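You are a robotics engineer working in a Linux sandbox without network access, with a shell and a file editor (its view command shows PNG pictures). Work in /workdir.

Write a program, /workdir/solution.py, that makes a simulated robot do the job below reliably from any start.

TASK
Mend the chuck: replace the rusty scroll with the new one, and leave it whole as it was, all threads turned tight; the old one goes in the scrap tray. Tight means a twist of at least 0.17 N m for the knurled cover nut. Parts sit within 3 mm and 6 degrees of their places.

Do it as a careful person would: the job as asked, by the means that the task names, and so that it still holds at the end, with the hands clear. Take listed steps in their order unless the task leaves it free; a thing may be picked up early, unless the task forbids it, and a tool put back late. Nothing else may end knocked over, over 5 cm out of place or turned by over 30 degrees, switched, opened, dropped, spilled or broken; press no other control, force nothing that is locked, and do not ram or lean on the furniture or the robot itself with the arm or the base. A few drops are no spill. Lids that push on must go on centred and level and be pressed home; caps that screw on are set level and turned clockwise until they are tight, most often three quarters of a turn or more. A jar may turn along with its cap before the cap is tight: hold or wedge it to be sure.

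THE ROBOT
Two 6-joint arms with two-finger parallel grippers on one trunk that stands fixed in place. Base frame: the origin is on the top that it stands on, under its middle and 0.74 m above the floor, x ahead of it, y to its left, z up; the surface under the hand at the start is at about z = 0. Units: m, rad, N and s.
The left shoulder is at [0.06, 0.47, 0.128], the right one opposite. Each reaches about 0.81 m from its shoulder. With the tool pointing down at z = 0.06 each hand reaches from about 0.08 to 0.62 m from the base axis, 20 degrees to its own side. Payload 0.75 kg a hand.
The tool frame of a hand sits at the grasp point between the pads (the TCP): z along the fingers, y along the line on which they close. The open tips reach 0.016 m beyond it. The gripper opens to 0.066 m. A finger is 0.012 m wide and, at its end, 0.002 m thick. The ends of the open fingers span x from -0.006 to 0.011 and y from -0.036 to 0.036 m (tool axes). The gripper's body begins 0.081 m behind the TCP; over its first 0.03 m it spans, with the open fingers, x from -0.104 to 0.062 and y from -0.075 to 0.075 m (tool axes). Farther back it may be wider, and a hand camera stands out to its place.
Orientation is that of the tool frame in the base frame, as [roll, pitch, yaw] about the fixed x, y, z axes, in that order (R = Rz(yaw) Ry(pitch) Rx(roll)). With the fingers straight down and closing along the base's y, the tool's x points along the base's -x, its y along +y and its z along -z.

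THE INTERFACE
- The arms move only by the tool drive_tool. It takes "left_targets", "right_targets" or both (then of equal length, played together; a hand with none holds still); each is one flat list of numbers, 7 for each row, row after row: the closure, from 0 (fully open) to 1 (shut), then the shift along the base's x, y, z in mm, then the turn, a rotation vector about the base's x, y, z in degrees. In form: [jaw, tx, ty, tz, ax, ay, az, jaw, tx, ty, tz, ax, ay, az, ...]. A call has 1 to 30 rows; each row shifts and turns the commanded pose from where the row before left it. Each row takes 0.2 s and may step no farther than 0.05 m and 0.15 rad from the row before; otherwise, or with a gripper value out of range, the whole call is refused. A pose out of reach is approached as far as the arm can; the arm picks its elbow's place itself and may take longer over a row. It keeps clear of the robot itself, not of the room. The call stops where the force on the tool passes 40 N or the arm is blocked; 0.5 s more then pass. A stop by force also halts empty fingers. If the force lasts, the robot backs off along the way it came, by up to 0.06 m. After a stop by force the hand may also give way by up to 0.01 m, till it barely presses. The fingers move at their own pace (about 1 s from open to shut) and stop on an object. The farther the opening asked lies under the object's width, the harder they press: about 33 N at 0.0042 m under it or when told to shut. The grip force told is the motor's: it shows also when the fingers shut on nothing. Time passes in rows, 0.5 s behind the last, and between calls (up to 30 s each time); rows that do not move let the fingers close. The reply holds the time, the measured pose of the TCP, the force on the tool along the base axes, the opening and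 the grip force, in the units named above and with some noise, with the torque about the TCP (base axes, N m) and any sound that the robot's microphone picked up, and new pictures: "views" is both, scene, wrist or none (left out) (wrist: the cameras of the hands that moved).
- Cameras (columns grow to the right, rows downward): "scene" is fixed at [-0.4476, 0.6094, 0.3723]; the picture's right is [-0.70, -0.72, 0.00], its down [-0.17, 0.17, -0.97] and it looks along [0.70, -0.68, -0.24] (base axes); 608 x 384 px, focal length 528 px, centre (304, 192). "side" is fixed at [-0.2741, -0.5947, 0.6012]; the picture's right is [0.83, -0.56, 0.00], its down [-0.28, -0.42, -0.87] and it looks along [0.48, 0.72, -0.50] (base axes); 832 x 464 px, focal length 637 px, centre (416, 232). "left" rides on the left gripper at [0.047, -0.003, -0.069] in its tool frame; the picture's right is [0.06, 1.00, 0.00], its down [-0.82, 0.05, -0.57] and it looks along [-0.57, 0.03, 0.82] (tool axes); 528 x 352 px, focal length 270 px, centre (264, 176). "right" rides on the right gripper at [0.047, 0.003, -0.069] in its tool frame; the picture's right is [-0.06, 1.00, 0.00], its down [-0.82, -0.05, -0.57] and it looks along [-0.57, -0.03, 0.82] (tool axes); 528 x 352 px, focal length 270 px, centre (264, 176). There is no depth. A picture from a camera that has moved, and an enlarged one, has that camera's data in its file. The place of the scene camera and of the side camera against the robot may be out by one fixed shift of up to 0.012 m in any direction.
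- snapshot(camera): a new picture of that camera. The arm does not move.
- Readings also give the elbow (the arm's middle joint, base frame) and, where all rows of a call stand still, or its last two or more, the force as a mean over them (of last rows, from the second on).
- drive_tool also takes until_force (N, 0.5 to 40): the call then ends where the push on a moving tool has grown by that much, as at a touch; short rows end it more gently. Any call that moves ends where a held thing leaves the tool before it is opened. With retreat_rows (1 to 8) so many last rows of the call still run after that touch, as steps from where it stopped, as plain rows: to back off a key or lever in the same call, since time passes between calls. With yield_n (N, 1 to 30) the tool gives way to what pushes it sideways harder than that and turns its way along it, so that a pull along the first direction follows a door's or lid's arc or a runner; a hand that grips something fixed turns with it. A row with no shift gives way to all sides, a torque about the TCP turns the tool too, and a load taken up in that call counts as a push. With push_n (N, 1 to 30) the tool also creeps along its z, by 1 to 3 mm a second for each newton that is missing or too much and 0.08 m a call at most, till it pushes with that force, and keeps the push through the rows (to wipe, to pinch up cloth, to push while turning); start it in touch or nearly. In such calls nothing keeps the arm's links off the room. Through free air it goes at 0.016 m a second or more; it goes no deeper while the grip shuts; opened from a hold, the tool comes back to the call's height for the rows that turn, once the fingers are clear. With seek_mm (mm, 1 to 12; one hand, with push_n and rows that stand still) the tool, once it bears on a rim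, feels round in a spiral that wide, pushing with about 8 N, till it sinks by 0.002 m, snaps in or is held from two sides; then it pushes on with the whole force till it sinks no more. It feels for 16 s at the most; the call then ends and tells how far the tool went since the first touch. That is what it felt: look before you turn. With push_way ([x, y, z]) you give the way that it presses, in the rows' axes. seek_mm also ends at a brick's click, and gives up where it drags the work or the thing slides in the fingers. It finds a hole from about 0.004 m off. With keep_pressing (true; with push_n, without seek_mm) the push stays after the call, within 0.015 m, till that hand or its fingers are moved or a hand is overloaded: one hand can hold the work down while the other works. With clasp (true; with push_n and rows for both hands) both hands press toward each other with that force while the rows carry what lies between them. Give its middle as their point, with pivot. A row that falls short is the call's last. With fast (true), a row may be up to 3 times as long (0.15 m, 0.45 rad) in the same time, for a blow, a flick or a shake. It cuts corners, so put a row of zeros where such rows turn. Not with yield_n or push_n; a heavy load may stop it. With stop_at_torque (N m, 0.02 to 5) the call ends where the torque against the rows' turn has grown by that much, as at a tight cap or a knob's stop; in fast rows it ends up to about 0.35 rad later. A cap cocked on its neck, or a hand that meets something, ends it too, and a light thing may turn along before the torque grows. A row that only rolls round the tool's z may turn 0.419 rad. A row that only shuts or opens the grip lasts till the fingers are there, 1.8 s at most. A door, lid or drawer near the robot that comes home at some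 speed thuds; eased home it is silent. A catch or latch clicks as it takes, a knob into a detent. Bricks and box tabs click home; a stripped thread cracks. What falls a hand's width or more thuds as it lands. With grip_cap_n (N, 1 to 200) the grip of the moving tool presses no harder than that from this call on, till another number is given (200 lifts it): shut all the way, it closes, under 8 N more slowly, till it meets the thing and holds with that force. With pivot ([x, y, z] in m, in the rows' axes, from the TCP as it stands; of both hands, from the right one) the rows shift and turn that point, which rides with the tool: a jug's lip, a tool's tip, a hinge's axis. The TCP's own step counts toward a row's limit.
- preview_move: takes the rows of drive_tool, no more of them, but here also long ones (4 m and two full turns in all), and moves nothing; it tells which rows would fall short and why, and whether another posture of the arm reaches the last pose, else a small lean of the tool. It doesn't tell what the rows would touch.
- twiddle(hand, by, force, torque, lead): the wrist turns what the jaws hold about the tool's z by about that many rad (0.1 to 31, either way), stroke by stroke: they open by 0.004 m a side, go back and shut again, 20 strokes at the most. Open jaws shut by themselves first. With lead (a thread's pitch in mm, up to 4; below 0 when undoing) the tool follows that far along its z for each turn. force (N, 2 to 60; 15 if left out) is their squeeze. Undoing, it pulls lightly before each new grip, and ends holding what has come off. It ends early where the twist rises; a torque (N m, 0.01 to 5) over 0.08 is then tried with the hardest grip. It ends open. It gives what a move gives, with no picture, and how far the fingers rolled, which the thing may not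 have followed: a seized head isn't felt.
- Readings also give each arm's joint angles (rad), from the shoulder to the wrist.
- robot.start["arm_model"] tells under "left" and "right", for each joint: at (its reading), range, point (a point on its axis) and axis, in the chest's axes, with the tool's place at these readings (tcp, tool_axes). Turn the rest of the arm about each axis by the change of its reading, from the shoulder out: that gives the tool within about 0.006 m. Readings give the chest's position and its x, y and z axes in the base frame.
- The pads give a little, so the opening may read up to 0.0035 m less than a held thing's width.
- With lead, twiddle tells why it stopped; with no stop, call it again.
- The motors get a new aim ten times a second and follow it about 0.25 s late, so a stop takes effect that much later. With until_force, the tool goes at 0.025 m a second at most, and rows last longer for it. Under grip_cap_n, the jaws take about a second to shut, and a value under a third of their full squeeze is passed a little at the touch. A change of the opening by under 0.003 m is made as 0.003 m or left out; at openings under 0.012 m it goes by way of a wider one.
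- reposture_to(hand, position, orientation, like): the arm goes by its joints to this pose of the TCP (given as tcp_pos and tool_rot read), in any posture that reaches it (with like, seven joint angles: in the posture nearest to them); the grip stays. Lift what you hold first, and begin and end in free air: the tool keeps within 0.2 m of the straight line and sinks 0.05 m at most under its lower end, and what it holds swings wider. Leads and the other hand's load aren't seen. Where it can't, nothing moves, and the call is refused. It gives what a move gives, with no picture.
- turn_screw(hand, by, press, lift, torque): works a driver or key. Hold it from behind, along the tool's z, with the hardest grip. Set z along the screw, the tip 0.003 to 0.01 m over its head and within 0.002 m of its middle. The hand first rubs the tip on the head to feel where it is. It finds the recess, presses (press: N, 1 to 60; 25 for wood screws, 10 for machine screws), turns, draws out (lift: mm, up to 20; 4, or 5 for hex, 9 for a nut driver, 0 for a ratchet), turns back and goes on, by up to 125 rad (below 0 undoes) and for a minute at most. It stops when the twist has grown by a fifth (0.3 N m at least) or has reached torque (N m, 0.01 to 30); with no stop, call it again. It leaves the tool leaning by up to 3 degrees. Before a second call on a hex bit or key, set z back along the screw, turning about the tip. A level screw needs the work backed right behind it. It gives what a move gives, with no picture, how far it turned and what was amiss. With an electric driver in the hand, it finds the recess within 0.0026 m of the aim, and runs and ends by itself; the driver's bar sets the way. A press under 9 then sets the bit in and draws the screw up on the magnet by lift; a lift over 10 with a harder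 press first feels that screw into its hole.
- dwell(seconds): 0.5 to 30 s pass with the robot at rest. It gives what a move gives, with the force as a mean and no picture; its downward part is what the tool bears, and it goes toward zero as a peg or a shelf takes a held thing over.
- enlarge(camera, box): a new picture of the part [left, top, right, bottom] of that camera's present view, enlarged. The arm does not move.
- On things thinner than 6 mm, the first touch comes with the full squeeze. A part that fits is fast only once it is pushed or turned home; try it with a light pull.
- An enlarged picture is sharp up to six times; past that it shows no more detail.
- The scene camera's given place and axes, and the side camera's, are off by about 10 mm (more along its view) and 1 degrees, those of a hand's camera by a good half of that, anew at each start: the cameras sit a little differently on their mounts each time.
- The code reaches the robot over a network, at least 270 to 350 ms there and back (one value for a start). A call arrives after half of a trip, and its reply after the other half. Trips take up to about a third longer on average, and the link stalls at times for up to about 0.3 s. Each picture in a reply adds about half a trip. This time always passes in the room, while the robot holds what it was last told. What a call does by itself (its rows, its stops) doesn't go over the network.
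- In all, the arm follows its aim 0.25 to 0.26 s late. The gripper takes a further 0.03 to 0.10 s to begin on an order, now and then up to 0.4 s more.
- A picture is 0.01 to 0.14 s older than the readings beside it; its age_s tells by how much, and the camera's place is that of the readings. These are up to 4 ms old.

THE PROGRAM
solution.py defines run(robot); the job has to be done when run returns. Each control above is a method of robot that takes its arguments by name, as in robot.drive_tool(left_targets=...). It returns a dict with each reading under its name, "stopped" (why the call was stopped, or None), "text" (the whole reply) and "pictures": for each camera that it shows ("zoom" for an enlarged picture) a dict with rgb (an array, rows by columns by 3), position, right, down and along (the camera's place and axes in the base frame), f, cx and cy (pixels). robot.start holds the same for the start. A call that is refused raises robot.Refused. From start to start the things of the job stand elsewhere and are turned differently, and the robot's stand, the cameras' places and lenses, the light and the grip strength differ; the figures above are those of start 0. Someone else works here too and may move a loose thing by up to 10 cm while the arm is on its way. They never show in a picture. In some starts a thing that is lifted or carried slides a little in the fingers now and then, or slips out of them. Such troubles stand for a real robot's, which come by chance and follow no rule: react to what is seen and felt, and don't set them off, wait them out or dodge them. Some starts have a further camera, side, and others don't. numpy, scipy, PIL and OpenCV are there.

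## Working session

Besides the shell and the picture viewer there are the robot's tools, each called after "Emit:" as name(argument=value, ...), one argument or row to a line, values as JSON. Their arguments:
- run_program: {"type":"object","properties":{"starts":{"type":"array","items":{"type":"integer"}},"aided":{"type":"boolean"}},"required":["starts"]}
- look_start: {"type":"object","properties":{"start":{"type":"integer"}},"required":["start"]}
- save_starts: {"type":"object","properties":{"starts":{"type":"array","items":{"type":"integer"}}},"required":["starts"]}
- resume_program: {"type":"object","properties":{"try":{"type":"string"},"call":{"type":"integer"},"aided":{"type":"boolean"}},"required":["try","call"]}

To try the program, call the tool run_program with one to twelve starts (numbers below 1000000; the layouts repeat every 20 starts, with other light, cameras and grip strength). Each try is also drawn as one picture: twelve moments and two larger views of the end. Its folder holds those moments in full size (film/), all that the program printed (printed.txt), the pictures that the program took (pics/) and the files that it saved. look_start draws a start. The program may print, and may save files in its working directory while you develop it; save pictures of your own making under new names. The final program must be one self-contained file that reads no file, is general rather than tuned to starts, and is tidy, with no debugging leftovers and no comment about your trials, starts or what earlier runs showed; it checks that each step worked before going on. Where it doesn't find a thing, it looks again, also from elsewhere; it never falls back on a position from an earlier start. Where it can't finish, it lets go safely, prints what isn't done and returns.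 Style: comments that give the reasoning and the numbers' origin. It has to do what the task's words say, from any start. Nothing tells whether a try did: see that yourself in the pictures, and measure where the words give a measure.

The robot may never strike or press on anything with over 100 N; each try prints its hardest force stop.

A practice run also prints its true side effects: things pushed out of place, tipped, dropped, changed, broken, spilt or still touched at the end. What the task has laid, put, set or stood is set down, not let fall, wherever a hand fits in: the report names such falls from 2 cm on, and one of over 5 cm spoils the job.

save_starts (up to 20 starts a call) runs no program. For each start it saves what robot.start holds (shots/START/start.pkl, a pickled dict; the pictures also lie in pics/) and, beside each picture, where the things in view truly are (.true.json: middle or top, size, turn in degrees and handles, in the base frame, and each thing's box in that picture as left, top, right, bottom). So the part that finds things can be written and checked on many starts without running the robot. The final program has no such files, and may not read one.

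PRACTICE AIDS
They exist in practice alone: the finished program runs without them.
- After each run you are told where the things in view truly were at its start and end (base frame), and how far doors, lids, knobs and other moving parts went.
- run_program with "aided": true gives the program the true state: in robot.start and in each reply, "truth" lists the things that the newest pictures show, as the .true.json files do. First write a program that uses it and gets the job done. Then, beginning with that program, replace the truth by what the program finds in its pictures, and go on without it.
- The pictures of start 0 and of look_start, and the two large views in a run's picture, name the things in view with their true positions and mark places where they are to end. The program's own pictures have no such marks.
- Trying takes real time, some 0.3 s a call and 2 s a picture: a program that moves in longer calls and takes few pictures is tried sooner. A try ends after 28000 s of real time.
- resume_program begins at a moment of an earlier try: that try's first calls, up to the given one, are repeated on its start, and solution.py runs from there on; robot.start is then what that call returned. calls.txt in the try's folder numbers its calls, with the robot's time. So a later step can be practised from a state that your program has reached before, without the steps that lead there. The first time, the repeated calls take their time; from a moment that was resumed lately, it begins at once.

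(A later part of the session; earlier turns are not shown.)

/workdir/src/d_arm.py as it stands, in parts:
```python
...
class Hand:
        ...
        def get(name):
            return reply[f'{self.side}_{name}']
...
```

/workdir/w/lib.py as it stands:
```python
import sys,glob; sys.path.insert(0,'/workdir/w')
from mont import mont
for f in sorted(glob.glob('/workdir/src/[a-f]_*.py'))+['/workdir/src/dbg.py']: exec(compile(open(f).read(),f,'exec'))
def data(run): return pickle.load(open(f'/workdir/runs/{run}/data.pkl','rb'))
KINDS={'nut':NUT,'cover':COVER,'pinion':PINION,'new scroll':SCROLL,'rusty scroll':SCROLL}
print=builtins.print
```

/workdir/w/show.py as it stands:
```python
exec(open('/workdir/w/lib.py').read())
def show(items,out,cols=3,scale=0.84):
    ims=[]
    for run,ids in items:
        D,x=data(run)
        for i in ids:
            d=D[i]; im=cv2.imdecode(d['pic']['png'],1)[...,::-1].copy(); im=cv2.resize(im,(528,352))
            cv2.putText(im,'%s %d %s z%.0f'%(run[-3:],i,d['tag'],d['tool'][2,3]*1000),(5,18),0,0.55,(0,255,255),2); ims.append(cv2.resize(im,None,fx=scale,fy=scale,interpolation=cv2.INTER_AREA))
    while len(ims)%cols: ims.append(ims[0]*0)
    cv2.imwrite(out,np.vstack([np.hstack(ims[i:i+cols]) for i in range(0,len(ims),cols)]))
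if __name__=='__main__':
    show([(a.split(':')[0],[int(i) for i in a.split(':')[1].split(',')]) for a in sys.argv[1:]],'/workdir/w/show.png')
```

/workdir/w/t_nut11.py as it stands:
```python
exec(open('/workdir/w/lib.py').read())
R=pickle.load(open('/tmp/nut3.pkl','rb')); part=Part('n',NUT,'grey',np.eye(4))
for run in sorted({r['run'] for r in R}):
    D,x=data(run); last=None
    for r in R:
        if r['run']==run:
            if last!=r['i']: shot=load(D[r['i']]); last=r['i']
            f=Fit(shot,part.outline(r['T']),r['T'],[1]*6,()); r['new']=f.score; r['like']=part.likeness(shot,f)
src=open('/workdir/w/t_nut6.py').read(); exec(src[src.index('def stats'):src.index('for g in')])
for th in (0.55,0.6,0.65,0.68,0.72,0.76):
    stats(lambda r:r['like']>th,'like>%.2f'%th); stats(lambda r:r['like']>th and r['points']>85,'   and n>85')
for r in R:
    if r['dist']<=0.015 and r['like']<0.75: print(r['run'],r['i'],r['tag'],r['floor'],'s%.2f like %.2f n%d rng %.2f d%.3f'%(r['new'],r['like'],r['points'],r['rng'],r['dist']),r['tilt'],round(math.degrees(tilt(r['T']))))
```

```bash
cd /workdir && python3 w/t_nut11.py | head -0; sed -i 's/for th in (0.55,0.6,0.65,0.68,0.72,0.76):/for th in (0.7,0.75,0.8,0.85,0.9):/; s/; stats(lambda r:r\[.like.\]>th and.*$//; /^for r in R:$/,$d' w/t_nut11.py; tail -5 w/t_nut11.py | cut -c1-150; python3 w/t_nut11.py; for s in 406 415 409 410 413 416 418 419 432; do echo "-- $s"; grep -E 'INJECT|FAIL|STOP stop|STUCK' runs/044_start$s/log.txt | grep -v 'sight_chuck FAIL' | cut -c1-130; done
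```

```text
            if last!=r['i']: shot=load(D[r['i']]); last=r['i']
            f=Fit(shot,part.outline(r['T']),r['T'],[1]*6,()); r['new']=f.score; r['like']=part.likeness(shot,f)
src=open('/workdir/w/t_nut6.py').read(); exec(src[src.index('def stats'):src.index('for g in')])
for th in (0.7,0.75,0.8,0.85,0.9):
    stats(lambda r:r['like']>th,'like>%.2f'%th)
like>0.70 find true 87/90 (chuck 20/21) false 26/458 | inspect true 197/211 (chuck 36/39) false 18/449
like>0.75 find true 84/90 (chuck 18/21) false 10/458 | inspect true 191/211 (chuck 31/39) false 8/449
like>0.80 find true 80/90 (chuck 17/21) false 7/458 | inspect true 184/211 (chuck 25/39) false 5/449
like>0.85 find true 78/90 (chuck 15/21) false 4/458 | inspect true 180/211 (chuck 23/39) false 2/449
like>0.90 find true 68/90 (chuck 13/21) false 2/458 | inspect true 172/211 (chuck 20/39) false 1/449
-- 406
  294 #155    INJECT first nut at r54 seat1 fall18
  516 #290    INJECT second nut at r56 seat3 fall7
 1058 #638   STOP stopped in row 7 (right hand): the held thing left the tool; the commanded pose is now the measured one
 1082 #658   INJECT new scroll at r170 seat170 fall19
 1423 #905    INJECT first nut at r35 seat90 fall34
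 1878 #1175    INJECT third nut at r59 seat3 fall19
 1912 #1187   inspect third nut FAIL pic84 s0.64/72 [180.5 -94.0 98.0 y2 t0.0] true [115 -50 100] y112 t0 d
 1959 #1197   inspect third nut FAIL pic87 s0.48/123 [208.3 71.5 6.5 y-70 t56.0] true [198  -2 100] y-103 t0 d
 1972 #1201   inspect third nut FAIL pic88 s0.50/4 [310.6 -245.4 6.5 y-131 t56.0] true [ 311 -258   12] y-101 t90 d
 2001 #1208   inspect third nut FAIL pic90 s0.53/167 [82.4 -104.6 6.6 y154 t56.8] true [115 -50 100] y112 t0 d
 2012 #1211   inspect third nut FAIL pic91 s0.26/129 [139.9 68.0 6.5 y-99 t56.2] true [198  -2 100] y-103 t0 d
 2041 #1218   inspect third nut FAIL pic93 s0.37/123 [174.6 100.8 6.5 y-60 t56.0] true [198  -2 100] y-103 t0 d
 2054 #1222   inspect third nut FAIL pic94 s0.55/166 [59.9 24.0 6.5 y-25 t56.1] true [115 -50 100] y112 t0 d
 2088 #1229   inspect third nut FAIL pic96 s0.21/126 [215.3 93.8 6.5 y-139 t56.1] true [198  -2 100] y-103 t0 d
-- 415
  499 #263   INJECT second nut at r149 seat105 fall25
  992 #570    INJECT rusty scroll at r1 seat1 fall25
 1409 #856     INJECT first nut at r56 seat0 fall14
 1457 #888   holds_down FAIL [ 0.2 -0.4  9.8] [ 0.5  1.1 -4.2]
 1459 #890    INJECT first nut at r55 seat1 fall28
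 1782 #1078     INJECT second nut at r56 seat0 fall13
 1789 #1083    descend FAIL e[-0.4  0.2  4.3  0.6 -0.   0.1] F[-1.1 -0.1 11.8]
 1790 #1084   enter FAIL
 1790 #1084  screw_on FAIL
 1992 #1191   inspect third nut FAIL pic83 s0.28/164 [143.7 -248.7 0.0 y-13 t0.0] true [  56 -246    8] y4 t0 d
-- 409
  309 #166   INJECT first nut at r51 seat34 fall36
  338 #186   INJECT first nut at r148 seat162 fall26
 1086 #665   INJECT new scroll at r21 seat21 fall27
 1102 #673   inspect new scroll FAIL pic49 s0.43/157 [185.8 -18.2 87.8 y49 t0.0] true [171 -26 111] y-56 t11 d
 1175 #716   INJECT new scroll at r1 seat1 fall36
 1232 #759  enter FAIL
-- 410
  829 #481   INJECT second pinion at r258 seat314 fall18
  863 #494   inspect second pinion FAIL pic32 s0.70/90 [295.5 -242.8 9.2 y-100 t3.0] true [ 342 -213    9] y7 t93 d
  886 #501   inspect second pinion FAIL pic34 s0.54/90 [349.7 -219.9 9.1 y-81 t3.2] true [ 342 -213    9] y7 t93 d
 1220 #717  seated first pinion FAIL pic58 s0.28/90 d[ 1.9  1.8 -0. ] true [279   7   9] y110 t93
 1223 #720   inspect first pinion FAIL pic59 s0.47/64 [237.2 -6.6 77.0 y179 t0.0] true [279   7   9] y110 t93 d
 1274 #744   INJECT first pinion at r141 seat111 fall24
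 1296 #757   descend FAIL e[ 1.   4.8 10.9  1.6 -0.7  0.4] F[-2.1 -3.2 19.1]
 1296 #757  pick FAIL w0.0360 g0
 1302 #762   inspect first pinion FAIL pic64 s0.95/40 [264.1 -101.0 8.4 y18 t3.1] true [258 -90   9] y118 t93 d
 1321 #768   inspect first pinion FAIL pic66 s0.98/42 [266.0 -96.8 9.1 y18 t3.1] true [258 -90   9] y118 t93 d
 1366 #788   descend FAIL e[ 1.1 -0.5  7.7  0.3  0.1 -0.1] F[ 0.2 -7.4 23.9]
 1366 #788  pick FAIL w0.0348 g0
 1386 #799   descend FAIL e[ 1.9  3.7 11.8  1.4 -0.6 -0.1] F[ -4.5 -11.9  19.8]
 1386 #799  pick FAIL w0.0360 g0
 1402 #808   descend FAIL e[ 1.9  1.5 12.7  0.7 -0.6 -0.1] F[-3.9 -8.9 16.1]
 1402 #808  pick FAIL w0.0656 g0
 1424 #819   descend FAIL e[ 1.   3.5 12.5  1.2 -0.7  0.1] F[-5.1 -6.6 20.7]
 1424 #819  pick FAIL w0.0654 g0
 1437 #829   descend FAIL e[ 0.7  0.7 10.9  0.4 -0.5 -0.2] F[-3.1 -7.6 21.9]
 1437 #829  pick FAIL w0.0652 g0
 1451 #839   descend FAIL e[ 0.4 -0.5  8.1  0.2  0.1  0. ] F[-1.2 -4.7 18.6]
 1451 #839  pick FAIL w0.0350 g0
 1468 #849   descend FAIL e[ 0.4  2.5 11.   1.2 -0.3 -0. ] F[ -3.3 -12.2  24.9]
 1468 #849  pick FAIL w0.0360 g0
 1475 #854   inspect first pinion FAIL pic77 s0.95/40 [265.0 -100.9 8.3 y18 t3.1] true [258 -90   9] y118 t93 d
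 1890 #1126     INJECT first nut at r56 seat0 fall18
-- 413
  328 #169   INJECT first nut at r50 seat38 fall34
  352 #182    INJECT first nut at r53 seat28 fall10
  551 #300    INJECT second nut at r56 seat1 fall26
  604 #335   holds_down FAIL [ 0.3 -1.1  7.3] [ 0.7  0.  -4. ]
  606 #336    INJECT second nut at r56 seat1 fall18
  653 #368   holds_down FAIL [0.4 0.1 9.3] [ 0.8 -0.2 -4.7]
 1201 #712   INJECT new scroll at r25 seat25 fall29
 1221 #721   inspect new scroll FAIL pic48 s0.54/149 [162.1 -8.5 55.5 y4 t0.0] true [169   1  89] y113 t5 d
 1256 #743    INJECT new scroll at r1 seat1 fall32
 1360 #824    INJECT first pinion at r55 seat1 fall23
-- 416
  303 #154   INJECT first nut at r42 seat15 fall36
  320 #162   inspect first nut FAIL pic21 s0.59/143 [199.2 -10.7 92.0 y-2 t0.0] true [198 -98 100] y-90 t0 d
  762 #398    INJECT third nut at r56 seat1 fall18
  802 #423   holds_down FAIL [-0.7  0.5 10.5] [-0.8 -0.7 -4.9]
  814 #432    INJECT third nut at r152 seat97 fall14
  820 #437   descend FAIL e[ 0.2  0.3  4.   0.5 -0.2 -0.1] F[-3.2  0.1 16.6]
  822 #438  set_down FAIL
  967 #534    INJECT second pinion at r57 seat1 fall32
 1136 #643    INJECT rusty scroll at r45 seat45 fall33
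 1150 #651   inspect rusty scroll FAIL pic44 s0.39/154 [181.2 -7.0 87.8 y1 t0.0] true [166 -18 111] y-91 t11 d
 1459 #856    INJECT third pinion at r55 seat1 fall7
 1468 #862  enter FAIL
-- 418
  902 #539   INJECT third pinion at r311 seat270 fall32
  918 #547   inspect third pinion FAIL pic33 s0.49/73 [230.3 -306.4 9.2 y17 t3.0] true [ 230 -326    9] y112 t93 d
 1165 #714   INJECT first pinion at r55 seat1 fall23
 1243 #777   inspect second pinion FAIL pic56 s0.53/70 [264.4 -286.7 9.2 y-101 t3.0] true [ 230 -326    9] y112 t93 d
 1276 #796   INJECT second pinion at r303 seat356 fall21
 1905 #1211    INJECT third nut at r204 seat149 fall18
 1928 #1231    INJECT third nut at r191 seat135 fall19
-- 419
  310 #163   INJECT first nut at r56 seat51 fall26
 1324 #845    INJECT first nut at r44 seat29 fall22
 1596 #1007    INJECT second nut at r59 seat4 fall17
 1678 #1054    regrip FAIL
 1678 #1054  pick FAIL w0.0053 g33
 1760 #1108    INJECT second nut at r61 seat13 fall36
-- 432
  485 #274    INJECT second nut at r55 seat2 fall11
  532 #306   holds_down FAIL [ 0.4 -0.2 10.3] [ 0.4  0.2 -3.9]
  891 #526    INJECT second pinion at r56 seat0 fall9
 1050 #630    INJECT rusty scroll at r229 seat229 fall40
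 1066 #638   inspect rusty scroll FAIL pic41 s0.56/169 [124.5 128.1 32.0 y8 t0.0] true [147 131  38] y-85 t25 d
 1952 #1208   INJECT third nut at r54 seat3 fall9Exception ignored on flushing sys.stdout:
BrokenPipeError: [Errno 32] Broken pipe
```

```bash
cd /workdir && sed -n '/== 8/,/== 9/p;/== 11/,/== 12/p' runs/044_start410/log.txt | cut -c1-175; python3 w/show.py 044_start410:55,56,57,58,63,64,66,77,78
```

```text
  967 #544  == 8 take off the third pinion cp call 544
  991 #562    measure_held pic39 s0.85/54 rel [-15.5  -0.2  10.8] 0.2 [152.2 -55.1 120.1 y59 t0.3] true [142 -49 122] y151 t90
  991 #562  free_spot [192.0 -304.0 9.2 y51 t3.0]
  998 #564   measure_held pic40 s0.88/52 rel [-14.9  -0.1   9.2] 0.1 [192.0 -297.7 45.9 y52 t4.2] true [ 191 -289   44] y90 t94
 1006 #571   touch e[-0.   0.1  2.9] F[ 0.4 -4.1 11.3]
 1013 #576   release strain [ 0.  3.  0.  3.  1. -5.] relax [0.1 0.3 0. ] open [ 1.7 -0.1  0.1]
 1013 #576  == 9 put the rusty scroll in the scrap tray cp call 576
 1157 #669  == 11 fit the first pinion cp call 669
 1165 #672   inspect first pinion ok pic54 s0.98/92 [324.6 -172.4 7.0 y107 t3.1] true [ 320 -161    9] y-170 t93 d[ 4.6  2.3 -2.2]
 1178 #684    measure_held pic55 s0.82/50 rel [-15.8   0.2   9.8] -0.3 [322.9 -173.2 33.1 y107 t3.4] true [ 319 -162   33] y-172 t93
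 1184 #686   measure_held pic56 s0.61/54 rel [-16.    0.   10.2] -0.3 [238.5 -7.6 127.6 y178 t0.5] true [228   0 129] y-90 t90
 1206 #705   touch e[ 0.8 -1.  -2.9] F[ 0.  -8.4  5.5]
 1209 #708   touch e F[-1.8 -6.8  9. ]
 1209 #708  enter ok
 1217 #713  release strain [  5.   0.  -4.   8. -20.  -4.] relax [-0.2 -0.2 -0.7] open [ 0.   0.  -0.3]
 1220 #717  seated first pinion FAIL pic58 s0.28/90 d[ 1.9  1.8 -0. ] true [279   7   9] y110 t93
 1223 #720   inspect first pinion FAIL pic59 s0.47/64 [237.2 -6.6 77.0 y179 t0.0] true [279   7   9] y110 t93 d
 1258 #731   inspect first pinion ok pic62 s0.80/55 [288.7 -3.1 6.3 y1 t2.9] true [279   7   9] y110 t93 d[-5.5 -2.2 -2.9]
 1274 #744    measure_held pic62 s0.80/55 rel [21.5  0.   3.7] -28.6 [288.3 -2.7 27.6 y0 t2.8] true [279   7   9] y110 t93
 1274 #744  free_spot [264.0 -152.0 10.2 y21 t3.0]
 1274 #744   INJECT first pinion at r141 seat111 fall24
 1282 #747  The first pinion slipped out of the fingers; looking for it.
 1290 #752   inspect first pinion ok pic63 s0.85/72 [264.1 -101.0 8.4 y18 t3.1] true [258 -90   9] y118 t93 d[-3.4  5.9 -0.8]
 1296 #757   descend FAIL e[ 1.   4.8 10.9  1.6 -0.7  0.4] F[-2.1 -3.2 19.1]
 1296 #757  pick FAIL w0.0360 g0
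 1302 #762   inspect first pinion FAIL pic64 s0.95/40 [264.1 -101.0 8.4 y18 t3.1] true [258 -90   9] y118 t93 d
 1321 #768   inspect first pinion FAIL pic66 s0.98/42 [266.0 -96.8 9.1 y18 t3.1] true [258 -90   9] y118 t93 d
 1359 #782   inspect first pinion ok pic70 s1.00/45 [265.6 -99.9 9.4 y18 t2.9] true [258 -90   9] y118 t93 d[-4.  -5.4  0.2]
 1366 #788   descend FAIL e[ 1.1 -0.5  7.7  0.3  0.1 -0.1] F[ 0.2 -7.4 23.9]
 1366 #788  pick FAIL w0.0348 g0
 1380 #794   inspect first pinion ok pic71 s0.91/90 [266.4 -100.6 7.5 y19 t2.9] true [258 -90   9] y118 t93 d[ 0.8 -0.7 -1.9]
 1386 #799   descend FAIL e[ 1.9  3.7 11.8  1.4 -0.6 -0.1] F[ -4.5 -11.9  19.8]
 1386 #799  pick FAIL w0.0360 g0
 1396 #804   inspect first pinion ok pic72 s0.92/92 [264.5 -102.9 8.5 y18 t3.0] true [258 -90   9] y118 t93 d[-1.9 -2.3  1. ]
 1402 #808   descend FAIL e[ 1.9  1.5 12.7  0.7 -0.6 -0.1] F[-3.9 -8.9 16.1]
 1402 #808  pick FAIL w0.0656 g0
 1418 #814   inspect first pinion ok pic73 s0.87/91 [265.3 -102.1 8.9 y17 t3.1] true [258 -90   9] y118 t93 d[0.8 0.8 0.4]
 1424 #819   descend FAIL e[ 1.   3.5 12.5  1.2 -0.7  0.1] F[-5.1 -6.6 20.7]
 1424 #819  pick FAIL w0.0654 g0
 1431 #824   inspect first pinion ok pic74 s0.88/90 [264.8 -100.7 8.9 y18 t3.2] true [258 -90   9] y118 t93 d[-0.6  1.4  0. ]
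 1437 #829   descend FAIL e[ 0.7  0.7 10.9  0.4 -0.5 -0.2] F[-3.1 -7.6 21.9]
 1437 #829  pick FAIL w0.0652 g0
 1445 #834   inspect first pinion ok pic75 s0.84/92 [265.3 -100.8 8.0 y18 t3.1] true [258 -90   9] y118 t93 d[ 0.5 -0.1 -0.9]
 1451 #839   descend FAIL e[ 0.4 -0.5  8.1  0.2  0.1  0. ] F[-1.2 -4.7 18.6]
 1451 #839  pick FAIL w0.0350 g0
 1462 #844   inspect first pinion ok pic76 s0.88/68 [265.0 -100.9 8.3 y18 t3.1] true [258 -90   9] y118 t93 d[-0.3 -0.1  0.3]
 1468 #849   descend FAIL e[ 0.4  2.5 11.   1.2 -0.3 -0. ] F[ -3.3 -12.2  24.9]
 1468 #849  pick FAIL w0.0360 g0
 1475 #854   inspect first pinion FAIL pic77 s0.95/40 [265.0 -100.9 8.3 y18 t3.1] true [258 -90   9] y118 t93 d
 1523 #874   inspect first pinion ok pic83 s0.83/90 [265.0 -101.3 9.1 y18 t2.6] true [258 -90   9] y118 t93 d[-5.2 -7.9 -0.1]
 1537 #886    measure_held pic83 s0.83/90 rel [ 3.3  0.  10.4] -0.0 [264.9 -101.8 31.2 y18 t2.5] true [258 -90   9] y118 t93
 1537 #886  free_spot [264.0 -152.0 9.8 y4 t3.0]
 1540 #887   measure_held pic83 s0.83/90 rel [ 3.3  0.  10.4] -0.0 [265.1 -149.8 38.8 y4 t2.7] true [258 -90   9] y118 t93
 1549 #895   touch e[ 0.6 -1.2  2.2] F[-1.7 -4.4 10.5]
 1556 #900   release strain [ 4.  6.  1. -3. -3.  9.] relax [0.1 0.3 0. ] open [-0.1  0.1  0. ]
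 1561 #903   inspect first pinion ok pic84 s0.86/90 [266.0 -150.9 8.1 y4 t3.2] true [ 259 -140    9] y99 t93 d[ 1.3  2.  -1. ]
 1575 #915    measure_held pic85 s0.76/59 rel [-15.7  -0.6   9.4] -0.0 [265.5 -153.6 32.3 y3 t3.3] true [ 260 -142   32] y99 t93
 1584 #918   measure_held pic86 s0.58/59 rel [-15.7  -0.6   9.3] -0.0 [237.8 -6.7 128.9 y179 t0.4] true [227   1 129] y-91 t90
 1602 #935   touch e[ 0.8 -1.5 -0.8] F[0.4 0.8 2.4]
 1605 #938   touch e F[-1.3  1.7  9. ]
 1605 #938  enter ok
 1613 #943  release strain [ -2. -12.  -5.  -0.  -3.   3.] relax [ 0.  -0.1  0. ] open [ 0.2  0.4 -0.4]
 1613 #944  seated first pinion ok pic87 s0.62/91 d[-0.1  2.  -0.7] true [227   0  77] y-90 t90
 1613 #944  == 12 fit the second pinion cp call 944
```

View /workdir/w/show.png

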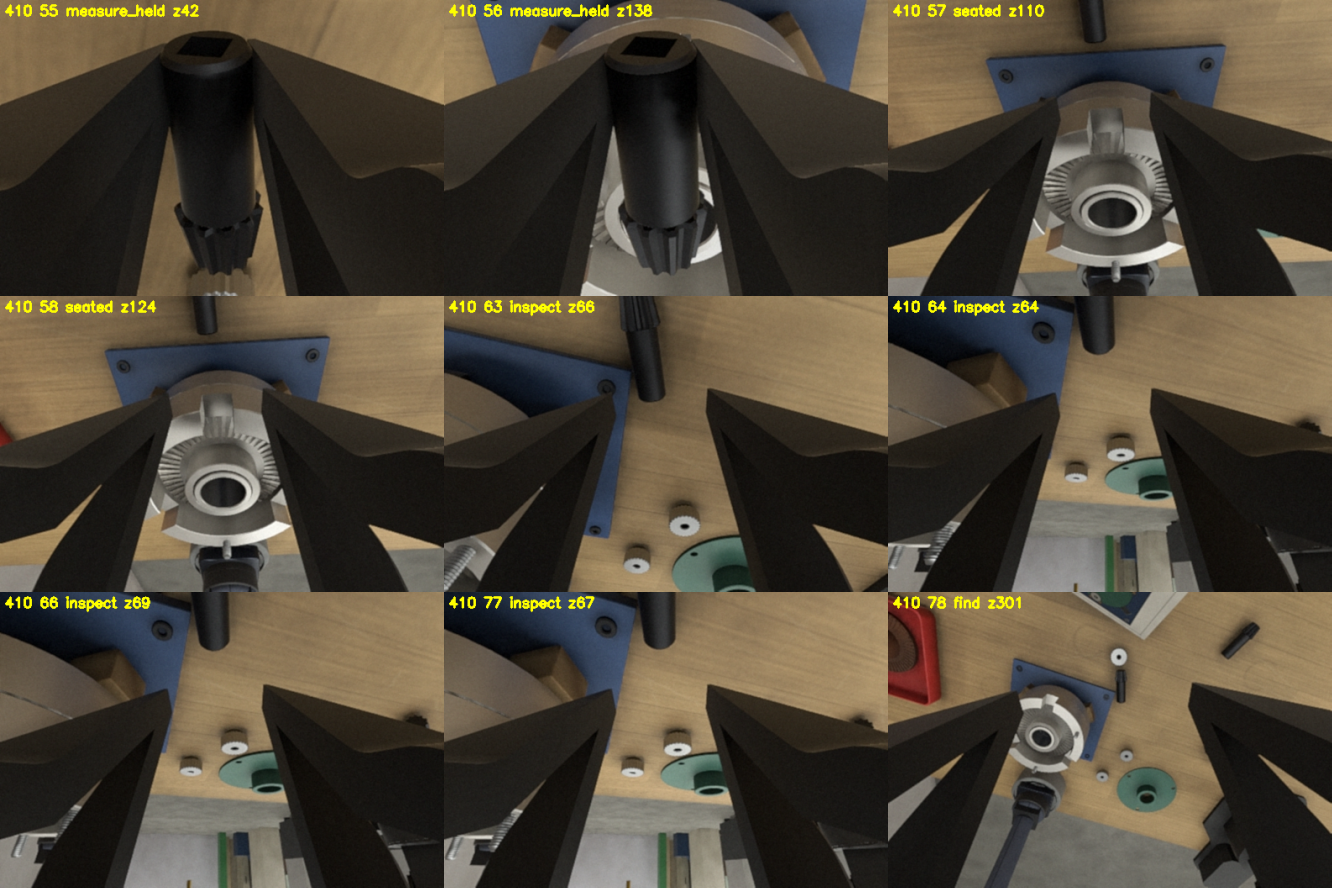

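```bash
cd /workdir && python3 - <<'E'
exec(open('/workdir/w/lib.py').read())
def dump(run,a,b):
    D,x=data(run); print(run)
    for n in range(a,b):
        c=x['calls'][n]; r=np.array(c[1].get('right_targets',[0]*7)).reshape(-1,7)
        if c[0]=='drive_tool': print(n+1,len(r),'j%.2f'%r[0,0],r[:,1:].sum(0).round(1),(np.array(c[2]['right_tcp_pos'])*1000).round(1),np.degrees(c[2]['right_tool_rot']).round(1),c[2]['right_gripper_width'],c[2]['right_ft_force'],c[2]['right_torque'],c[2].get('heard') or '')
dump('044_start410',690,717); dump('044_start410',927,944)
E
```

```text
044_start410
691 1 j1.00 [-0.2 -0.4 -3.8 -0.   0.1 -0.3] [246.9  -5.8 111.5] [178.9   2.1  -1.9] 0.0146 [2.9, 4.4, 1.7] [-0.12, 0.0, 0.14] 
692 1 j1.00 [ 0.8  1.4  3.9  0.3 -0.1  0.3] [245.9  -6.9 112.1] [178.5   2.2  -1.9] 0.0144 [-2.6, -7.2, -2.9] [0.04, -0.09, 0.09] 
693 1 j1.00 [2.  0.  0.4 0.2 0.  0.1] [244.9  -5.3 113.3] [178.8   2.5  -1.5] 0.0146 [-2.7, -4.3, -2.3] [-0.07, -0.03, -0.08] 
694 1 j1.00 [ 1.4 -2.3 -3.  -0.4 -0.1 -0.1] [245.9  -5.7 113.5] [178.7   2.2  -1.5] 0.0144 [1.2, 4.1, -0.5] [0.07, 0.02, 0.01] 
695 1 j1.00 [ 0.9 -0.6 -1.  -0.1  0.  -0.1] [245.8  -6.  112.2] [178.7   2.2  -1.5] 0.0144 [1.9, 6.1, 0.6] [-0.02, 0.08, -0.09] 
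696 1 j1.00 [ 1.6  0.9  2.7  0.3 -0.1 -0.1] [245.5  -7.1 112.3] [178.4   2.3  -1.5] 0.0144 [-2.6, -4.9, -2.7] [0.01, -0.06, 0.02] 
697 1 j1.00 [ 1.3  0.6  0.3  0.3 -0.1 -0.1] [246.   -6.2 113. ] [178.7   2.2  -1.5] 0.0144 [-2.7, -3.8, -1.8] [-0.06, 0.01, 0.03] 
698 1 j1.00 [  0.1  -1.9 -11.   -1.    0.4  -0.1] [248.3  -6.5 108.8] [179.    2.2  -1.8] 0.0144 [0.1, 2.5, 2.3] [-0.09, -0.05, -0.04] 
699 1 j1.00 [-2.7  0.  -5.  -0.4  0.1  0.3] [248.4  -6.8 105.4] [178.7   2.3  -1.8] 0.0144 [-0.3, 1.3, 2.5] [0.0, 0.06, -0.01] 
700 1 j1.00 [-1.4  0.7 -3.3 -0.  -0.   0.1] [248.3  -7.3 102.4] [178.6   2.2  -1.8] 0.0144 [1.2, -0.2, 3.4] [-0.07, 0.12, 0.09] 
701 1 j1.00 [-1.4  0.9 -3.3  0.   0.   0.1] [248.3  -8.1 100.7] [178.4   2.2  -1.8] 0.0144 [2.1, -0.1, 6.3] [-0.09, 0.24, 0.15] 
702 1 j1.00 [-1.7  2.1 -3.1  0.3  0.1  0.1] [248.7  -7.8  99.5] [178.4   2.2  -1.8] 0.0146 [0.1, -6.7, 7.2] [-0.14, 0.21, 0.06] 
703 1 j1.00 [-1.7  1.8 -3.   0.2  0.   0.1] [248.6  -7.7  96.7] [178.2   2.2  -1.8] 0.0146 [-0.1, -6.1, 6.6] [-0.19, 0.2, 0.15] 
704 1 j1.00 [-1.6  1.7 -3.   0.5  0.   0.1] [248.7  -7.4  92.7] [178.4   2.2  -1.9] 0.0146 [-0.3, -5.4, 7.4] [-0.21, 0.12, 0.21] 
705 1 j1.00 [-1.6  1.5 -1.2  0.3 -0.   0.2] [248.   -6.8  88.6] [178.7   2.2  -1.7] 0.0146 [0.0, -8.4, 5.5] [-0.06, 0.08, 0.12] 
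706 1 j1.00 [ 5.5  0.5  1.7  0.1 -0.  -0.1] [247.8  -6.7  88. ] [178.4   2.4  -1.5] 0.0146 [-3.9, -13.7, 2.0] [-0.06, 0.04, 0.1] 
707 1 j1.00 [ 3.4  0.4  1.5  0.2 -0.4 -0.2] [247.9  -6.5  87.9] [178.3   2.5  -1.3] 0.0146 [-5.9, -18.6, 2.1] [0.05, 0.04, 0.14] 
708 1 j1.00 [-1.1 -2.5 -7.1 -0.6  0.2 -0. ] [248.   -6.5  86.3] [178.4   2.4  -1.3] 0.0146 [-1.8, -6.8, 9.0] [-0.2, 0.19, 0.16] 
709 2 j1.00 [ 1.  -5.3  2.2 -1.1  0.1 -0.3] [247.8  -6.7  85.6] [178.4   2.4  -1.6] 0.0146 [-0.3, 0.3, 3.9] [0.07, 0.07, 0.1] 
710 2 j0.70 [0. 0. 0. 0. 0. 0.] [247.9  -6.6  85.4] [178.4   2.4  -1.7] 0.0196 [1.1, 3.3, 1.3] [-0.11, -0.02, 0.0] 
711 4 j0.70 [0. 0. 0. 0. 0. 0.] [247.8  -6.6  85.3] [178.4   2.4  -1.7] 0.0196 [1.6, 2.7, 0.3] [-0.09, -0.02, 0.0] 
712 2 j0.45 [0. 0. 0. 0. 0. 0.] [247.8  -6.7  85.3] [178.4   2.4  -1.7] 0.0356 [0.5, 2.4, -0.6] [-0.01, -0.06, -0.01] 
713 2 j0.45 [-0.2 -0.4 42.   0.7 -0.3  0.1] [247.5  -7.9 111.1] [177.3   2.9  -1.6] 0.0356 [0.8, -0.2, -4.0] [0.02, 0.02, 0.07] 
715 1 j0.45 [-0.4 -0.9 12.6 -0.1  0.   0.1] [247.4  -8.1 124.4] [177.3   2.8  -1.6] 0.0356 [1.0, 0.6, -3.9] [0.12, 0.01, 0.09] 
717 1 j0.45 [-0.3 -0.7 12.7 -0.   0.   0.1] [247.1  -8.6 136. ] [177.3   2.8  -1.5] 0.0356 [-0.4, 0.3, -4.1] [0.1, 0.04, 0.07] 
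044_start410
928 1 j1.00 [ 0.5 -0.1  1.4  0.  -0.4 -0. ] [245.9  -7.  110.5] [178.7   2.3  -1.4] 0.0148 [0.1, -1.3, -3.6] [0.1, 0.04, 0.07] 
929 1 j1.00 [ 0.5  0.   1.1  0.  -0.3  0. ] [247.   -7.1 112.6] [178.5   1.8  -1.5] 0.0148 [-0.6, -3.3, -3.2] [0.08, 0.03, 0.06] 
930 1 j1.00 [-1.1 -0.7 -4.3 -0.   0.3  0.2] [247.1  -5.6 110.2] [179.    1.6  -1.4] 0.0148 [4.7, 10.2, -1.0] [-0.07, 0.06, -0.02] 
931 1 j1.00 [  1.   -2.  -11.   -1.2   0.7  -0.1] [245.6  -7.3 106.7] [178.6   2.   -1.1] 0.0148 [1.9, 4.3, 1.2] [-0.07, -0.04, -0.09] 
932 1 j1.00 [ 1.   0.6 -4.2  0.1 -0.  -0.4] [245.1  -7.2 103.3] [178.8   2.   -1.3] 0.0148 [-1.2, -1.2, 0.0] [0.05, -0.09, 0.08] 
933 1 j1.00 [ 1.9  1.4 -3.   0.2 -0.1 -0.1] [245.4  -7.1  99.3] [178.5   2.1  -1.3] 0.0148 [0.7, -0.8, 3.0] [-0.12, 0.08, 0.14] 
934 1 j1.00 [ 0.2 -2.1 -6.3 -0.4  0.1 -0.1] [246.6  -7.7  96.1] [178.5   2.1  -1.5] 0.0148 [-1.3, -2.9, 3.0] [-0.11, 0.04, 0.09] 
935 1 j1.00 [-0.2  0.4 -4.1 -0.  -0.   0.1] [247.5  -8.   89.9] [178.4   2.2  -1.6] 0.0148 [0.4, 0.8, 2.4] [-0.16, 0.09, 0.02] 
936 1 j1.00 [ 3.6  2.  -0.3  0.5 -0.2  0.2] [247.4  -7.8  86.1] [178.2   2.3  -1.4] 0.0148 [-4.1, -8.2, 0.4] [-0.14, 0.05, 0.02] 
937 1 j1.00 [ 2.9  1.5  8.8  1.1 -0.6 -0.1] [247.5  -7.6  86.6] [178.2   2.3  -1. ] 0.0148 [-4.9, -10.6, -4.6] [0.08, 0.04, -0.05] 
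938 1 j1.00 [ -1.5  -3.5 -12.7  -1.3   0.6  -0. ] [247.6  -7.5  85.7] [178.4   2.3  -1. ] 0.0148 [-1.3, 1.7, 9.0] [-0.21, 0.14, 0.04] 
939 2 j1.00 [-2.5 -0.9 -4.7 -0.7  0.4  0.4] [247.6  -7.6  85.7] [178.5   2.3  -1. ] 0.0148 [-1.8, -4.3, 8.0] [0.1, 0.1, -0.03] 
940 2 j0.70 [0. 0. 0. 0. 0. 0.] [247.7  -7.5  85.7] [178.5   2.3  -1. ] 0.0198 [0.7, 2.6, 1.1] [-0.07, -0.02, -0.02] 
941 4 j0.70 [0. 0. 0. 0. 0. 0.] [247.6  -7.5  85.6] [178.5   2.3  -1. ] 0.0198 [1.3, 1.9, 1.3] [-0.09, -0.01, -0.03] 
942 2 j0.45 [0. 0. 0. 0. 0. 0.] [247.8  -7.2  85.3] [178.6   2.2  -1. ] 0.0358 [1.0, 3.0, 0.3] [-0.09, 0.01, -0.01] 
943 2 j0.45 [-0.3 -0.5 41.5  0.6 -0.3  0.1] [247.1  -8.8 107.7] [177.3   2.8  -0.9] 0.0358 [-0.9, 1.0, -3.9] [0.05, -0.04, -0.05] 
```

```bash
cd /workdir && ls && wc -l src/*.py && cat mk.sh && cat w/ed.py && cat w/sum.sh
```

```text
__pycache__
mk.sh
old
pics
runs
shots
solution.py
solution_041.py
src
src_029
src_037
src_038
src_039
src_040
src_043
start0
w
  104 src/a_geom.py
  216 src/b_vision.py
  199 src/c_shapes.py
  347 src/d_arm.py
  120 src/dbg.py
   62 src/e_table.py
  768 src/f_job.py
 1816 total
#!/bin/bash
# usage: mk.sh ["python line" ...]   (debug build)
cd /workdir; cat src/[a-f]_*.py src/dbg.py > solution.py; for l in "$@"; do if [ -f "$l" ]; then cat "$l"; else echo "$l"; fi >> solution.py; done; python3 -m py_compile solution.py
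def sub(f,a,b,n=1):
    f='/workdir/src/'+f
    s=open(f).read(); assert s.count(a)>=1,(f,a); open(f,'w').write(s.replace(a,b,n))
def between(f,a,b,new):
    """replace from the start of a up to (not including) b"""
    f='/workdir/src/'+f
    s=open(f).read(); i=s.index(a); j=s.index(b,i+1) if b else len(s); open(f,'w').write(s[:i]+new+s[j:])
#!/bin/bash
# usage: sum.sh 029
for d in /workdir/runs/$1_*; do echo "--- $(basename $d)"; grep -E 'INJECT|FAIL|STOP stop|STUCK|HEARD|slipped|GIVEUP|CRASH|DONE|The ' $d/log.txt | grep -v 'sight_chuck FAIL' | cut -c1-${2:-150}; done
```

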